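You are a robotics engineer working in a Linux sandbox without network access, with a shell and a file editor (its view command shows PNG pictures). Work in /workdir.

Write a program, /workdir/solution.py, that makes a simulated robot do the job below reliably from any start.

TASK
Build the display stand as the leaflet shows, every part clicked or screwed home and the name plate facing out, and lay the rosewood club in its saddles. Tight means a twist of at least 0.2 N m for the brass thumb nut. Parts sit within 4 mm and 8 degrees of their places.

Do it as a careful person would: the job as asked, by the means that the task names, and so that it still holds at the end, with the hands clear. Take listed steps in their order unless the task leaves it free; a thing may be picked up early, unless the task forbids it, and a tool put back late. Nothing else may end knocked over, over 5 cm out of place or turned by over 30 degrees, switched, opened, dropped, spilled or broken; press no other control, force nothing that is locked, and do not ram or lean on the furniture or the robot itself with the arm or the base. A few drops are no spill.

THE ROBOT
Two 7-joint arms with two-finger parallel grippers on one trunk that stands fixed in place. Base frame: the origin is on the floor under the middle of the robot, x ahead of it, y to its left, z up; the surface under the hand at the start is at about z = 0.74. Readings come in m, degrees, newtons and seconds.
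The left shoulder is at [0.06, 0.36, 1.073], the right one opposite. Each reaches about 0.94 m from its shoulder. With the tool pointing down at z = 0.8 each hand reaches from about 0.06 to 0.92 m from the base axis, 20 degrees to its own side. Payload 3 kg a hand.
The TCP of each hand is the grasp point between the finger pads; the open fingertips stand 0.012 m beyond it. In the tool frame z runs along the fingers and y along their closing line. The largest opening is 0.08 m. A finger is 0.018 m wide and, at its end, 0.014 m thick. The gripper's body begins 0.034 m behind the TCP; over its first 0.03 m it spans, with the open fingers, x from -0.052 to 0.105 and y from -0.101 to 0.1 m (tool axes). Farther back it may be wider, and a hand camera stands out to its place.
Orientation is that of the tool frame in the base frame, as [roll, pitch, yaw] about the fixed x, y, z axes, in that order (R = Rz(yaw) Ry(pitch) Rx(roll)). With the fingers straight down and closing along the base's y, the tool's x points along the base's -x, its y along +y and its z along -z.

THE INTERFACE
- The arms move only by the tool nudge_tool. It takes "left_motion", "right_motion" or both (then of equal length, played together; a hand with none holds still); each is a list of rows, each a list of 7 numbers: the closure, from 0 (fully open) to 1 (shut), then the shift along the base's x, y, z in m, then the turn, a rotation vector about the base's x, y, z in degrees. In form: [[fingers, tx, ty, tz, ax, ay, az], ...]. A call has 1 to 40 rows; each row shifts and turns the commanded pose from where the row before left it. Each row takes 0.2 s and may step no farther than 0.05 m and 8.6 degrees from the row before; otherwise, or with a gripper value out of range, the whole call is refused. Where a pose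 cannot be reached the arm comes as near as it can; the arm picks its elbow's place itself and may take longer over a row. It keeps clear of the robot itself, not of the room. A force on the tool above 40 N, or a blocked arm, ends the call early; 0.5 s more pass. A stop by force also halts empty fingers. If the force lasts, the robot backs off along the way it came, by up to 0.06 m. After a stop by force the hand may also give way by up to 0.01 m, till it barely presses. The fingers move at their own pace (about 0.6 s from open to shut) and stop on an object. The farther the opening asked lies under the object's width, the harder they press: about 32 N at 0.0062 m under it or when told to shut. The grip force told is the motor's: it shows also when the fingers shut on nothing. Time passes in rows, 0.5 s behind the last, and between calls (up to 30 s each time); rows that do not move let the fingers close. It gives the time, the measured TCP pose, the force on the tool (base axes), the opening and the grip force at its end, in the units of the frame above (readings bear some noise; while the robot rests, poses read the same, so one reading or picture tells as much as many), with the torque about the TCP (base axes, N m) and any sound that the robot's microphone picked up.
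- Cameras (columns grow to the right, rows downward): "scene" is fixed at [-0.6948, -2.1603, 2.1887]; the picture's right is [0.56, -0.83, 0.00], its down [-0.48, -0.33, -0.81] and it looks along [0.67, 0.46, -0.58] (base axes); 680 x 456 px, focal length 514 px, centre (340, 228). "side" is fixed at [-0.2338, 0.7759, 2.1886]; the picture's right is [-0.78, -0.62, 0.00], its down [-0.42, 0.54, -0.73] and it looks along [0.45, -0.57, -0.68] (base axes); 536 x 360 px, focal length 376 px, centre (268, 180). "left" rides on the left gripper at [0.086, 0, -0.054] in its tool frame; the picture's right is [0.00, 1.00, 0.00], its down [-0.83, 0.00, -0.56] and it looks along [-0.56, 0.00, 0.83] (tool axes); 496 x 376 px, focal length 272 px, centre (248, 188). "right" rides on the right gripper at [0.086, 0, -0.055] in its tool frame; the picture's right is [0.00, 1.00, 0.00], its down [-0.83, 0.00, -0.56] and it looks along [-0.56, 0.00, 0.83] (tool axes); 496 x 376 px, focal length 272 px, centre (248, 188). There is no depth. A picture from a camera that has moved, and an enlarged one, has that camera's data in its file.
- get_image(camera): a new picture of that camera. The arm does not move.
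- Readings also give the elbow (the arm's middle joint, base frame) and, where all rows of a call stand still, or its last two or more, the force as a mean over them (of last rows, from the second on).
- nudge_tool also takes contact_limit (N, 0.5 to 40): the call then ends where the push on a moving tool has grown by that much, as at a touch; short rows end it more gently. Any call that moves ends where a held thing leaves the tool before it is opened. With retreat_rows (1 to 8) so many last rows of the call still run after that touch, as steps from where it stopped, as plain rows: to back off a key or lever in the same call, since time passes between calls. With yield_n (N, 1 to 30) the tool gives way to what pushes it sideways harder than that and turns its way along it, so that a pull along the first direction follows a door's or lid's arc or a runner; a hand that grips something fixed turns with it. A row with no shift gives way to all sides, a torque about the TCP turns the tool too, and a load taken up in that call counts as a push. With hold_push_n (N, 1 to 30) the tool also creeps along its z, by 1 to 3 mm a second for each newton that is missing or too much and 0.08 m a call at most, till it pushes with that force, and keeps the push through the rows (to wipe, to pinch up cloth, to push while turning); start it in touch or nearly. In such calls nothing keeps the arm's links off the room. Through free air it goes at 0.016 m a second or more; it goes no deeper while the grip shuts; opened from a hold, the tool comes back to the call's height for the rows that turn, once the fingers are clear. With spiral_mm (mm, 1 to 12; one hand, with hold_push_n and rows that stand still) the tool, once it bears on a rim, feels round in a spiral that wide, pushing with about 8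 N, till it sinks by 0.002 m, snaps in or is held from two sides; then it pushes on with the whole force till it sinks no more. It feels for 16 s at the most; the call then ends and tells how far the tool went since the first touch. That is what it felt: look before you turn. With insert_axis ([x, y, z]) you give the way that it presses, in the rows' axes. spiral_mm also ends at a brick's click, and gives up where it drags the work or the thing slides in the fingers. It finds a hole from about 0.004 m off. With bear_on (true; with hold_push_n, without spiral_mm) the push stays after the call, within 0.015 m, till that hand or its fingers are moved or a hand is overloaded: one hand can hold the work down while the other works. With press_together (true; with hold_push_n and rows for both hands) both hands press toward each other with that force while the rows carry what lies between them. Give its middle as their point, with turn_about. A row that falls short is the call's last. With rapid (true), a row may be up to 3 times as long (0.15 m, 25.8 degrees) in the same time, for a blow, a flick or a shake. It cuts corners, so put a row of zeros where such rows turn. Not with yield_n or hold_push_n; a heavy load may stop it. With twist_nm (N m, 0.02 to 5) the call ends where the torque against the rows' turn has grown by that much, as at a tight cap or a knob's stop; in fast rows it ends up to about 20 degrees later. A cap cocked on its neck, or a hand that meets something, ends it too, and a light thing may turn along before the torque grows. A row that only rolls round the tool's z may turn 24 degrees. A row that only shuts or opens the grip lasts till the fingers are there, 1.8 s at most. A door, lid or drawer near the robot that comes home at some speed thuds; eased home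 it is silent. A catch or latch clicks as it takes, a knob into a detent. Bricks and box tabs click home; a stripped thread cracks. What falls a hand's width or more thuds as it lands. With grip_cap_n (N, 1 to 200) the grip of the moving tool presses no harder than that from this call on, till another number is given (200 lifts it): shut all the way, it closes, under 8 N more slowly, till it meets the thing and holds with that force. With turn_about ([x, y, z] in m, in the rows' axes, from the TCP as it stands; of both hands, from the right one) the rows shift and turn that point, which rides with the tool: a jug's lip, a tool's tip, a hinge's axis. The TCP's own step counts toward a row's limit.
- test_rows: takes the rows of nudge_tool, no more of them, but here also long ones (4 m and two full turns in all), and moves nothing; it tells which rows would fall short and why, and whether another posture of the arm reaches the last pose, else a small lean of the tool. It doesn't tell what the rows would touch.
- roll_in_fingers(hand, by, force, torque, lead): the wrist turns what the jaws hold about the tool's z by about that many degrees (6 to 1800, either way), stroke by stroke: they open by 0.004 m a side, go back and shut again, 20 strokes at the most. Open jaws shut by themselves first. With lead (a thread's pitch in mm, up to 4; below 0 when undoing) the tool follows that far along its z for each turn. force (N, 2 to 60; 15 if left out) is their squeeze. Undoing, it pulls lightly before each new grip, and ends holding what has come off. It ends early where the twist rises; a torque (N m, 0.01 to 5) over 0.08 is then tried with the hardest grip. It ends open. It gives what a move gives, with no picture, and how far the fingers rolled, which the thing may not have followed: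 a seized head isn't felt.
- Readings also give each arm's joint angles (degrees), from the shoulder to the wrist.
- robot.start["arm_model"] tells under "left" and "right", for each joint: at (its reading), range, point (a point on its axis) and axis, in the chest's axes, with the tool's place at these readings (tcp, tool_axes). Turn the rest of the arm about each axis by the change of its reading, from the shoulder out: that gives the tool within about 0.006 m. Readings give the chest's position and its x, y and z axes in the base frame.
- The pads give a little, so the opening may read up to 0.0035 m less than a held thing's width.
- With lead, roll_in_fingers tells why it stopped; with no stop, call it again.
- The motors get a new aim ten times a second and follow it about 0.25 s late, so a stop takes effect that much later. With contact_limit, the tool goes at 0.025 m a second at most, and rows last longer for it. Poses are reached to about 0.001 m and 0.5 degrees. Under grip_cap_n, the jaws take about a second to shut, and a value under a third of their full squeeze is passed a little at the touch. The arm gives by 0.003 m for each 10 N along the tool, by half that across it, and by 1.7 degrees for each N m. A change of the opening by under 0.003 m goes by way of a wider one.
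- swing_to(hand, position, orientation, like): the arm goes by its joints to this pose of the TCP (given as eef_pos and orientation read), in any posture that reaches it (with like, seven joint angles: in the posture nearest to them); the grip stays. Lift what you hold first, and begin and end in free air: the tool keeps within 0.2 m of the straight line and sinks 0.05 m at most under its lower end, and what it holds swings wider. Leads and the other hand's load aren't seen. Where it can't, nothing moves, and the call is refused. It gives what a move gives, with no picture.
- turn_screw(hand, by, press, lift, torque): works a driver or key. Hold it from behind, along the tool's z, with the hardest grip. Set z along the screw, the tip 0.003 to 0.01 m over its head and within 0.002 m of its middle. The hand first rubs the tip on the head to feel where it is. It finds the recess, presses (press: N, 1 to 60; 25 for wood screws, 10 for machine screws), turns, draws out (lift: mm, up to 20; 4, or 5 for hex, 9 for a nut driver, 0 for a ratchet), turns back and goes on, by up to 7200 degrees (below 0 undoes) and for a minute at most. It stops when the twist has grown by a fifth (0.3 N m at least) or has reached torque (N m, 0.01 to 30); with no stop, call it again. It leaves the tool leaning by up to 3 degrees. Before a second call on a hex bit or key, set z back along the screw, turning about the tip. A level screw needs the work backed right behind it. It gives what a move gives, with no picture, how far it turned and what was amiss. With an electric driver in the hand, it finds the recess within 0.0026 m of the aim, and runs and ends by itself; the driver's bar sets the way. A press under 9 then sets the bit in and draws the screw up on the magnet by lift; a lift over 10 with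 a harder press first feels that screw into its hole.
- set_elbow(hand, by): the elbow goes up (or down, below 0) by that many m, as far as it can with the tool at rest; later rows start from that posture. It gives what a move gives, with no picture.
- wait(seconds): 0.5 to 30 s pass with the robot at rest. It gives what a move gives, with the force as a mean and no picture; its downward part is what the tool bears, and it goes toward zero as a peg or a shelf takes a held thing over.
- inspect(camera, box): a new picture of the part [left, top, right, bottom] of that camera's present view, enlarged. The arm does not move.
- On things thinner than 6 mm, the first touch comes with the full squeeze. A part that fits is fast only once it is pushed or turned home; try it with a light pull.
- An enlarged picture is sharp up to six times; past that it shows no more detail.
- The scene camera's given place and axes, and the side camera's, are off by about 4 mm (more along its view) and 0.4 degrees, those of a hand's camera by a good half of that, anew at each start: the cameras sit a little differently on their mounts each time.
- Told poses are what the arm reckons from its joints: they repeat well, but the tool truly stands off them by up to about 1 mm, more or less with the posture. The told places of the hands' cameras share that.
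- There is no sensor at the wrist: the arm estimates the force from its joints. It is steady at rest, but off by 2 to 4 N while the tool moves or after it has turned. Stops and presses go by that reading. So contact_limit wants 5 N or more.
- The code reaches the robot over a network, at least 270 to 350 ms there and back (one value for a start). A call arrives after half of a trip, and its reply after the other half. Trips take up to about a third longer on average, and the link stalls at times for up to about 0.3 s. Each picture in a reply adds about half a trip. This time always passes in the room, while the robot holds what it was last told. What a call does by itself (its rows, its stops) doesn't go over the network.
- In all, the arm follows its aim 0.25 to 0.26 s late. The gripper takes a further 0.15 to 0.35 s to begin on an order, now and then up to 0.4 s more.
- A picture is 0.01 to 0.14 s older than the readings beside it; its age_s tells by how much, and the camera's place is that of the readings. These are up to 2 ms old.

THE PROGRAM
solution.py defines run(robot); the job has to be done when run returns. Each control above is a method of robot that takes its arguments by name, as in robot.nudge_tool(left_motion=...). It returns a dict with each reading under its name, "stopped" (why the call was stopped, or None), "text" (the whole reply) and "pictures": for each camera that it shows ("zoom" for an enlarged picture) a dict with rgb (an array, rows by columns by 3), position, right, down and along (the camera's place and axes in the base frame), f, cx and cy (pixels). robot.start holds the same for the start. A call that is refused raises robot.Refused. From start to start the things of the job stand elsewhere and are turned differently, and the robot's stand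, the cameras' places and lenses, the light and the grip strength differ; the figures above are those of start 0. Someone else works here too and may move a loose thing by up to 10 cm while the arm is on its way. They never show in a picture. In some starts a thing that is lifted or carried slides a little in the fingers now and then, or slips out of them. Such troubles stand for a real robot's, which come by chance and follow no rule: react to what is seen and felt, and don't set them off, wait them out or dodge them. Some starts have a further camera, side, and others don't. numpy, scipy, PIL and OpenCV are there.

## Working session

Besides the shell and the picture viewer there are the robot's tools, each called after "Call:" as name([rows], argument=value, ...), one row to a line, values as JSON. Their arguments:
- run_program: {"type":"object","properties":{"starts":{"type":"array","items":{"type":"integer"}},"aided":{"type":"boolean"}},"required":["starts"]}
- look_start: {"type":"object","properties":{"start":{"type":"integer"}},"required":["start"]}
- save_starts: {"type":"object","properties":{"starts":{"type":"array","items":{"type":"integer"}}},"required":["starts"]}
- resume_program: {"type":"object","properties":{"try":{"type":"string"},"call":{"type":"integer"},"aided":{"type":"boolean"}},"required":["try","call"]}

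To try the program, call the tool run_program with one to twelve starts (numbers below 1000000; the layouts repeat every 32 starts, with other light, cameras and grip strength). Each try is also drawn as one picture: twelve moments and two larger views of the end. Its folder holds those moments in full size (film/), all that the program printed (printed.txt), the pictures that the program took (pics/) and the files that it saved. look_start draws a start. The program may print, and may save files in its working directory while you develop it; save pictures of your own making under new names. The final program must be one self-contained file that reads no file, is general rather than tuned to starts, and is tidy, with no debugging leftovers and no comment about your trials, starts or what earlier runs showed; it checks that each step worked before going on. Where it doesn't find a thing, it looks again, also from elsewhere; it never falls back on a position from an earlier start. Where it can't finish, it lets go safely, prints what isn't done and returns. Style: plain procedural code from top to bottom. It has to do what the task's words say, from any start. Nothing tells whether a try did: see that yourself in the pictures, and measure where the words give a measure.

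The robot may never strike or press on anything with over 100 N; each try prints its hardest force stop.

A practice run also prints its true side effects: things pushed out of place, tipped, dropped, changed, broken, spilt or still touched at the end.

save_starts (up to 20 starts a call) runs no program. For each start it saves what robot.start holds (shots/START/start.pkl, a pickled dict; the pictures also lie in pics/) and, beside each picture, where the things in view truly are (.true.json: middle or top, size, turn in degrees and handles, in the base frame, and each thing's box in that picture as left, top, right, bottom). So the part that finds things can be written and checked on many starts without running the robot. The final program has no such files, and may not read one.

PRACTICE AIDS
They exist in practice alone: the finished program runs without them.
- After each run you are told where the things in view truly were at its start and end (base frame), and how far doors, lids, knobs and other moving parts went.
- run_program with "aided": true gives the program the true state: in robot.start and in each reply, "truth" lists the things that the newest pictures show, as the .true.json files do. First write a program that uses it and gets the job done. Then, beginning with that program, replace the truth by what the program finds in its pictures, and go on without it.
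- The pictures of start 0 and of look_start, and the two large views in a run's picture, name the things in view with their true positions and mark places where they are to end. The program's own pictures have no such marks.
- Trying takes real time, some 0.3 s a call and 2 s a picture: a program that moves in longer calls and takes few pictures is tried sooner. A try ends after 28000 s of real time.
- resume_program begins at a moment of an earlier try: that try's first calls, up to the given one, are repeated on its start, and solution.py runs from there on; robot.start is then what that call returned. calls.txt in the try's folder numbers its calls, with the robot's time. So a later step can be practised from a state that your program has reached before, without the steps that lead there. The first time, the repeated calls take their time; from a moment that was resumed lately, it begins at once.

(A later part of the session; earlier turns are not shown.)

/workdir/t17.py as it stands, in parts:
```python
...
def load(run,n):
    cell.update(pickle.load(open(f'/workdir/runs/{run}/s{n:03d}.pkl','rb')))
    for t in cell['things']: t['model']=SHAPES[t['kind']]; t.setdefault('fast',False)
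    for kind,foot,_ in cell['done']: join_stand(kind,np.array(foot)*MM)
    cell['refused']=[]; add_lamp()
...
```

Call:
run_program(starts=[241,245,219,220,221,222])

```text
start 241: the program ran to its end; ended at 2131 s after 848 calls; force stops 0; side effects: none; picture: runs/049_start241/film.png
truly, at the start (base frame, m): walnut plinth middle [0.668, 0.043, 0.764], turned -84.0 degrees; red leather panel middle [0.633, -0.28, 0.755], turned 0.0 degrees; wooden token middle [0.423, 0.42, 0.751], turned 93.0 degrees; silver washer middle [0.482, -0.253, 0.748], turned 164.0 degrees; name plate middle [0.493, 0.402, 0.764], turned -90.0 degrees; silver washer middle [0.864, -0.296, 0.744], turned -21.0 degrees; rosewood club middle [0.496, 0.047, 0.774], turned -89.0 degrees; slim pillar middle [0.544, 0.356, 0.781], turned -83.0 degrees; brass thumb nut middle [0.454, -0.474, 0.748], turned 148.0 degrees; brass thumb nut middle [0.427, -0.389, 0.748], turned -4.0 degrees; silver concho middle [0.789, -0.463, 0.753], turned 8.0 degrees; stout pillar middle [0.876, 0.328, 0.777], turned -9.0 degrees; small saddle middle [0.7, 0.536, 0.752], turned -53.0 degrees; silver concho middle [0.418, -0.311, 0.753], turned -57.0 degrees; large saddle middle [0.623, 0.37, 0.756], turned -90.0 degrees; pillar tray middle [0.608, 0.402, 0.748], turned -90.0 degrees
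truly, at the end (base frame, m): walnut plinth middle [0.666, 0.043, 0.764], turned -84.0 degrees; red leather panel middle [0.678, 0.045, 0.768], turned 96.0 degrees; wooden token middle [0.677, 0.045, 0.775], turned -85.0 degrees; name plate middle [0.622, 0.039, 0.772], turned -84.0 degrees; silver washer middle [0.686, -0.039, 0.776], turned 44.0 degrees; rosewood club middle [0.674, 0.068, 0.866], turned -85.0 degrees; slim pillar middle [0.661, 0.219, 0.79], turned -84.0 degrees; brass thumb nut middle [0.687, -0.04, 0.789], turned 41.0 degrees; stout pillar middle [0.696, -0.13, 0.79], turned 96.0 degrees; small saddle middle [0.661, 0.219, 0.832], turned -84.0 degrees; silver concho middle [0.635, -0.07, 0.768], turned -21.0 degrees; large saddle middle [0.696, -0.13, 0.832], turned 96.0 degrees; pillar tray middle [0.608, 0.402, 0.748], turned -90.0 degrees
The stand is built and the club is on it.

start 245: the program ran to its end; ended at 2471 s after 952 calls; force stops 0; side effects: none; picture: runs/049_start245/film.png
truly, at the start (base frame, m): walnut plinth middle [0.764, 0.127, 0.764], turned -91.0 degrees; red leather panel middle [0.733, -0.18, 0.755], turned 0.0 degrees; wooden token middle [0.776, 0.606, 0.751], turned 74.0 degrees; silver washer middle [0.589, -0.357, 0.744], turned 136.0 degrees; name plate middle [0.593, 0.502, 0.764], turned -90.0 degrees; silver washer middle [0.794, -0.261, 0.748], turned -139.0 degrees; rosewood club middle [0.579, 0.151, 0.774], turned -92.0 degrees; slim pillar middle [0.928, 0.567, 0.777], turned 22.0 degrees; brass thumb nut middle [0.915, -0.336, 0.748], turned -11.0 degrees; brass thumb nut middle [0.528, -0.208, 0.748], turned -9.0 degrees; silver concho middle [0.645, -0.257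, 0.757], turned -87.0 degrees; stout pillar middle [0.823, 0.467, 0.782], turned -90.0 degrees; small saddle middle [0.733, 0.552, 0.756], turned -90.0 degrees; silver concho middle [0.872, -0.112, 0.753], turned -50.0 degrees; large saddle middle [0.723, 0.47, 0.756], turned -90.0 degrees; brass tray middle [0.708, -0.222, 0.747], turned -90.0 degrees
truly, at the end (base frame, m): walnut plinth middle [0.763, 0.128, 0.764], turned -91.0 degrees; red leather panel middle [0.775, 0.128, 0.768], turned 89.0 degrees; wooden token middle [0.776, 0.127, 0.775], turned -91.0 degrees; silver washer middle [0.774, 0.043, 0.776], turned 148.0 degrees; name plate middle [0.719, 0.129, 0.772], turned -91.0 degrees; silver washer middle [0.776, 0.213, 0.776], turned -157.0 degrees; rosewood club middle [0.775, 0.154, 0.866], turned -91.0 degrees; slim pillar middle [0.778, 0.303, 0.79], turned 90.0 degrees; brass thumb nut middle [0.776, 0.213, 0.789], turned 170.0 degrees; brass thumb nut middle [0.774, 0.043, 0.789], turned -92.0 degrees; silver concho middle [0.72, 0.019, 0.768], turned -118.0 degrees; stout pillar middle [0.773, -0.047, 0.79], turned -91.0 degrees; small saddle middle [0.778, 0.303, 0.832], turned -91.0 degrees; silver concho middle [0.723, 0.239, 0.768], turned -80.0 degrees; large saddle middle [0.773, -0.047, 0.832], turned -91.0 degrees
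The stand is built and the club is on it.

start 219: the program ran to its end; ended at 1706 s after 696 calls; force stops 0; side effects: none; picture: runs/049_start219/film.png
truly, at the start (base frame, m): walnut plinth middle [0.672, 0.109, 0.764], turned -91.0 degrees; red leather panel middle [0.633, -0.23, 0.755], turned 0.0 degrees; wooden token middle [0.708, 0.589, 0.751], turned -125.0 degrees; silver washer middle [0.814, -0.209, 0.744], turned -35.0 degrees; name plate middle [0.493, 0.452, 0.764], turned -90.0 degrees; silver washer middle [0.657, -0.426, 0.744], turned -43.0 degrees; rosewood club middle [0.5, 0.083, 0.774], turned -90.0 degrees; slim pillar middle [0.723, 0.497, 0.782], turned -90.0 degrees; brass thumb nut middle [0.828, -0.417, 0.748], turned -140.0 degrees; silver concho middle [0.42, -0.114, 0.753], turned 9.0 degrees; stout pillar middle [0.87, 0.388, 0.777], turned -1.0 degrees; small saddle middle [0.631, 0.611, 0.752], turned 175.0 degrees; silver concho middle [0.641, -0.294, 0.757], turned -33.0 degrees; large saddle middle [0.623, 0.42, 0.756], turned -90.0 degrees; pillar tray middle [0.608, 0.452, 0.748], turned -90.0 degrees; brass tray middle [0.608, -0.272, 0.747], turned -90.0 degrees
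truly, at the end (base frame, m): walnut plinth middle [0.672, 0.109, 0.764], turned -91.0 degrees; red leather panel middle [0.684, 0.109, 0.768], turned 89.0 degrees; wooden token middle [0.685, 0.108, 0.775], turned -93.0 degrees; silver washer middle [0.686, 0.193, 0.776], turned -35.0 degrees; name plate middle [0.628, 0.109, 0.772], turned -91.0 degrees; silver washer middle [0.682, 0.023, 0.776], turned -17.0 degrees; rosewood club middle [0.682, 0.131, 0.866], turned -91.0 degrees; slim pillar middle [0.688, 0.283, 0.79], turned -91.0 degrees; brass thumb nut middle [0.686, 0.193, 0.789], turned 179.0 degrees; brass thumb nut middle [0.682, 0.023, 0.789], turned 162.0 degrees; silver concho middle [0.632, 0.219, 0.768], turned 23.0 degrees; stout pillar middle [0.679, -0.067, 0.79], turned -91.0 degrees; small saddle middle [0.688, 0.283, 0.832], turned 88.0 degrees; silver concho middle [0.627, 0.0, 0.768], turned -35.0 degrees; large saddle middle [0.679, -0.067, 0.832], turned -91.0 degrees; pillar tray middle [0.608, 0.452, 0.748], turned -90.0 degrees
The stand is built and the club is on it.

start 220: the program ran to its end; ended at 1895 s after 737 calls; force stops 0; side effects: none; picture: runs/049_start220/film.png
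truly, at the start (base frame, m): walnut plinth middle [0.751, -0.009, 0.764], turned -92.0 degrees; red leather panel middle [0.733, -0.33, 0.755], turned 0.0 degrees; wooden token middle [0.656, 0.493, 0.751], turned 120.0 degrees; silver washer middle [0.875, -0.185, 0.744], turned -112.0 degrees; name plate middle [0.593, 0.352, 0.764], turned -90.0 degrees; silver washer middle [0.918, -0.281, 0.744], turned 2.0 degrees; rosewood club middle [0.574, -0.008, 0.774], turned -93.0 degrees; slim pillar middle [0.625, 0.368, 0.781], turned 20.0 degrees; brass thumb nut middle [0.817, -0.52, 0.748], turned -48.0 degrees; brass thumb nut middle [0.654, -0.503, 0.748], turned -134.0 degrees; silver concho middle [0.64, -0.424, 0.757], turned -145.0 degrees; stout pillar middle [0.777, 0.516, 0.777], turned 10.0 degrees; small saddle middle [0.733, 0.402, 0.756], turned -90.0 degrees; silver concho middle [0.57, -0.303, 0.757], turned -92.0 degrees; large saddle middle [0.723, 0.32, 0.756], turned -90.0 degrees; pillar tray middle [0.708, 0.352, 0.748], turned -90.0 degrees
truly, at the end (base frame, m): walnut plinth middle [0.752, -0.007, 0.764], turned -92.0 degrees; red leather panel middle [0.764, -0.007, 0.768], turned 88.0 degrees; wooden token middle [0.764, -0.007, 0.775], turned -93.0 degrees; silver washer middle [0.761, -0.092, 0.776], turned 155.0 degrees; name plate middle [0.708, -0.006, 0.772], turned -92.0 degrees; silver washer middle [0.767, 0.078, 0.776], turned -46.0 degrees; rosewood club middle [0.763, 0.014, 0.866], turned -92.0 degrees; slim pillar middle [0.77, 0.167, 0.79], turned 88.0 degrees; brass thumb nut middle [0.767, 0.077, 0.789], turned -138.0 degrees; brass thumb nut middle [0.761, -0.093, 0.789], turned 120.0 degrees; silver concho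 middle [0.706, -0.116, 0.768], turned -147.0 degrees; stout pillar middle [0.758, -0.183, 0.79], turned -92.0 degrees; small saddle middle [0.77, 0.167, 0.832], turned -92.0 degrees; silver concho middle [0.714, 0.104, 0.768], turned -124.0 degrees; large saddle middle [0.758, -0.183, 0.832], turned 88.0 degrees
The stand is built and the club is on it.

start 221: the program ran to its end; ended at 1898 s after 766 calls; force stops 0; side effects: none; picture: runs/049_start221/film.png
truly, at the start (base frame, m): walnut plinth middle [0.717, 0.063, 0.764], turned -90.0 degrees; red leather panel middle [0.683, -0.28, 0.755], turned 0.0 degrees; wooden token middle [0.553, 0.547, 0.751], turned 7.0 degrees; silver washer middle [0.698, -0.481, 0.744], turned -24.0 degrees; name plate middle [0.543, 0.402, 0.764], turned -90.0 degrees; silver washer middle [0.796, -0.475, 0.744], turned 99.0 degrees; rosewood club middle [0.54, 0.037, 0.774], turned -91.0 degrees; slim pillar middle [0.589, 0.329, 0.781], turned 108.0 degrees; brass thumb nut middle [0.613, -0.452, 0.748], turned -113.0 degrees; brass thumb nut middle [0.46, -0.358, 0.748], turned -179.0 degrees; silver concho middle [0.525, -0.471, 0.753], turned -123.0 degrees; stout pillar middle [0.74, 0.566, 0.777], turned 3.0 degrees; small saddle middle [0.683, 0.452, 0.756], turned -90.0 degrees; silver concho middle [0.478, -0.278, 0.753], turned 27.0 degrees; large saddle middle [0.673, 0.37, 0.756], turned -90.0 degrees; brass tray middle [0.658, -0.322, 0.747], turned -90.0 degrees
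truly, at the end (base frame, m): walnut plinth middle [0.718, 0.063, 0.764], turned -90.0 degrees; red leather panel middle [0.73, 0.064, 0.768], turned 90.0 degrees; wooden token middle [0.73, 0.063, 0.775], turned -91.0 degrees; silver washer middle [0.731, -0.021, 0.776], turned 19.0 degrees; name plate middle [0.674, 0.062, 0.772], turned -90.0 degrees; rosewood club middle [0.728, 0.086, 0.866], turned -90.0 degrees; slim pillar middle [0.728, 0.238, 0.79], turned 91.0 degrees; brass thumb nut middle [0.731, -0.022, 0.789], turned 142.0 degrees; silver concho middle [0.677, -0.047, 0.768], turned -107.0 degrees; stout pillar middle [0.731, -0.112, 0.79], turned 91.0 degrees; large saddle middle [0.731, -0.112, 0.832], turned -89.0 degrees
The stand is built and the club is on it.

start 222: the program ran to its end; ended at 1750 s after 663 calls; force stops 0; side effects: none; picture: runs/049_start222/film.png
truly, at the start (base frame, m): walnut plinth middle [0.6, -0.007, 0.764], turned -87.0 degrees; red leather panel middle [0.583, -0.33, 0.755], turned 0.0 degrees; wooden token middle [0.376, 0.147, 0.751], turned 84.0 degrees; silver washer middle [0.469, -0.514, 0.744], turned 153.0 degrees; name plate middle [0.443, 0.352, 0.764], turned -90.0 degrees; silver washer middle [0.808, -0.456, 0.744], turned -153.0 degrees; rosewood club middle [0.458, -0.01, 0.774], turned -90.0 degrees; slim pillar middle [0.48, 0.387, 0.781], turned -58.0 degrees; brass thumb nut middle [0.692, -0.534, 0.748], turned 68.0 degrees; brass thumb nut middle [0.761, -0.338, 0.748], turned 62.0 degrees; silver concho middle [0.567, -0.514, 0.753], turned -149.0 degrees; stout pillar middle [0.561, 0.475, 0.777], turned 102.0 degrees; small saddle middle [0.65, 0.526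, 0.752], turned -135.0 degrees; silver concho middle [0.372, -0.201, 0.753], turned -153.0 degrees; large saddle middle [0.573, 0.32, 0.756], turned -90.0 degrees; brass tray middle [0.558, -0.372, 0.747], turned -90.0 degrees
truly, at the end (base frame, m): walnut plinth middle [0.599, -0.006, 0.764], turned -87.0 degrees; red leather panel middle [0.611, -0.005, 0.768], turned 93.0 degrees; wooden token middle [0.612, -0.005, 0.775], turned -88.0 degrees; silver washer middle [0.615, -0.091, 0.776], turned -160.0 degrees; name plate middle [0.556, -0.008, 0.772], turned -88.0 degrees; rosewood club middle [0.608, 0.017, 0.866], turned -88.0 degrees; slim pillar middle [0.603, 0.17, 0.79], turned -87.0 degrees; brass thumb nut middle [0.615, -0.09, 0.789], turned -127.0 degrees; silver concho middle [0.563, -0.118, 0.768], turned -117.0 degrees; stout pillar middle [0.619, -0.18, 0.79], turned 93.0 degrees; small saddle middle [0.603, 0.17, 0.832], turned -88.0 degrees; large saddle middle [0.619, -0.18, 0.832], turned -88.0 degrees; brass tray middle [0.558, -0.372, 0.747], turned -90.0 degrees; pillar tray middle [0.557, 0.352, 0.748], turned -90.0 degrees
truly, parts that move: brown carton left bottom flap turns from 90 (shut) to 0 (open) degrees: 0 at the start, 0 to 0 on the way, 0 at the end
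The stand is built and the club is on it.
```

```bash
cd /workdir && cmp solution.py final_v3.py && echo final && python - <<'E'
import cv2,numpy as np,glob,json
runs=sorted(glob.glob('runs/049_*'))+[f'runs/048_start{n}' for n in (215,216,217,218)]; t=[]
for r in runs:
    fs=sorted(glob.glob(r+'/pics/*_zoom.png'),key=lambda f:int(f.split('/')[-1].split('_')[0]))[-12:]
    js=[json.load(open(f[:-3]+'json')) for f in fs]
    i=max((0,3,6),key=lambda i:js[i]['along'][0]); im=cv2.imread(fs[i])
    if js[i]['down'][2]>0 or js[i]['along'][2]<0 and js[i]['down'][0]>0: im=im[::-1,::-1].copy()
    im=cv2.resize(im,(490,371),interpolation=cv2.INTER_AREA); cv2.putText(im,r[-3:],(5,25),0,0.9,(0,255,0),2); t.append(im)
t+=[t[0]*0]*2
cv2.imwrite('m.png',np.vstack([np.hstack(t[i:i+4]) for i in (0,4,8)]))
E
```

```text
final
```

View /workdir/m.png

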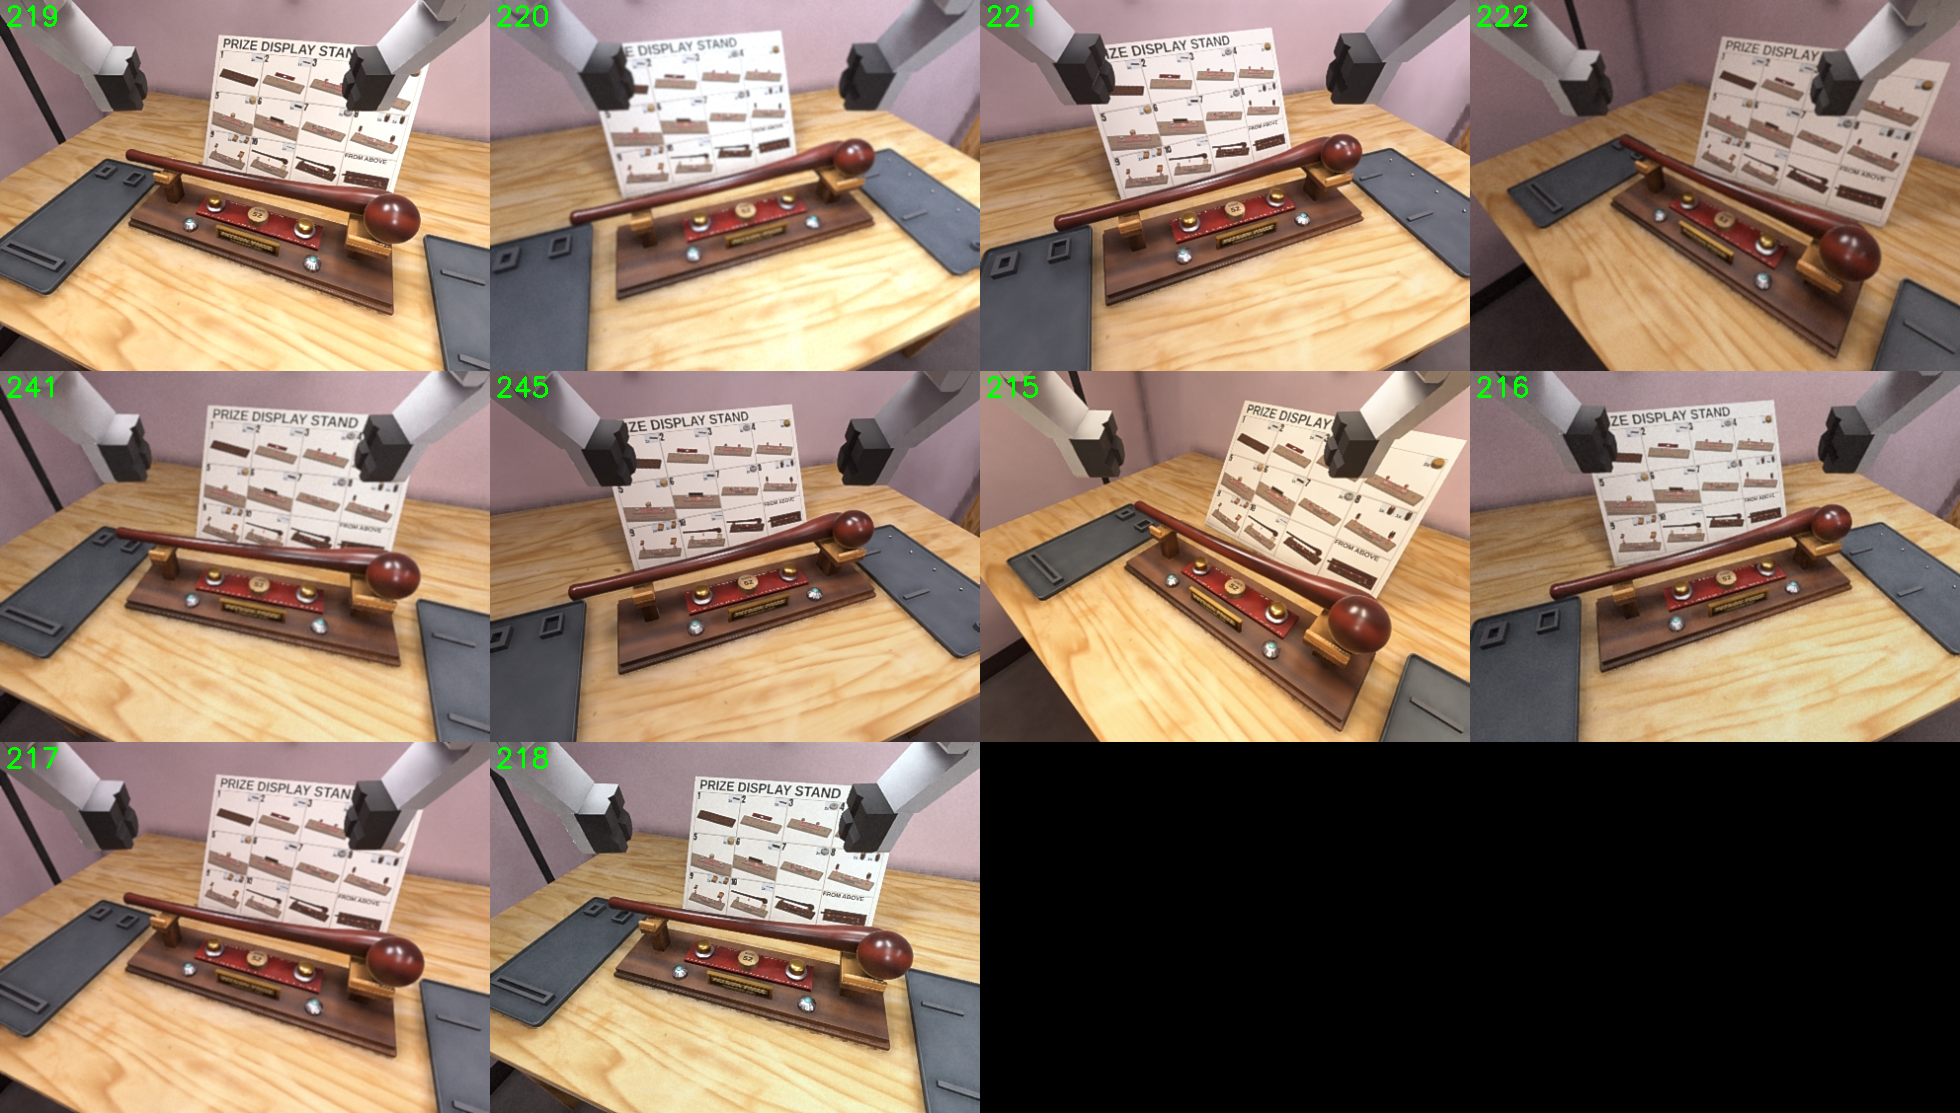

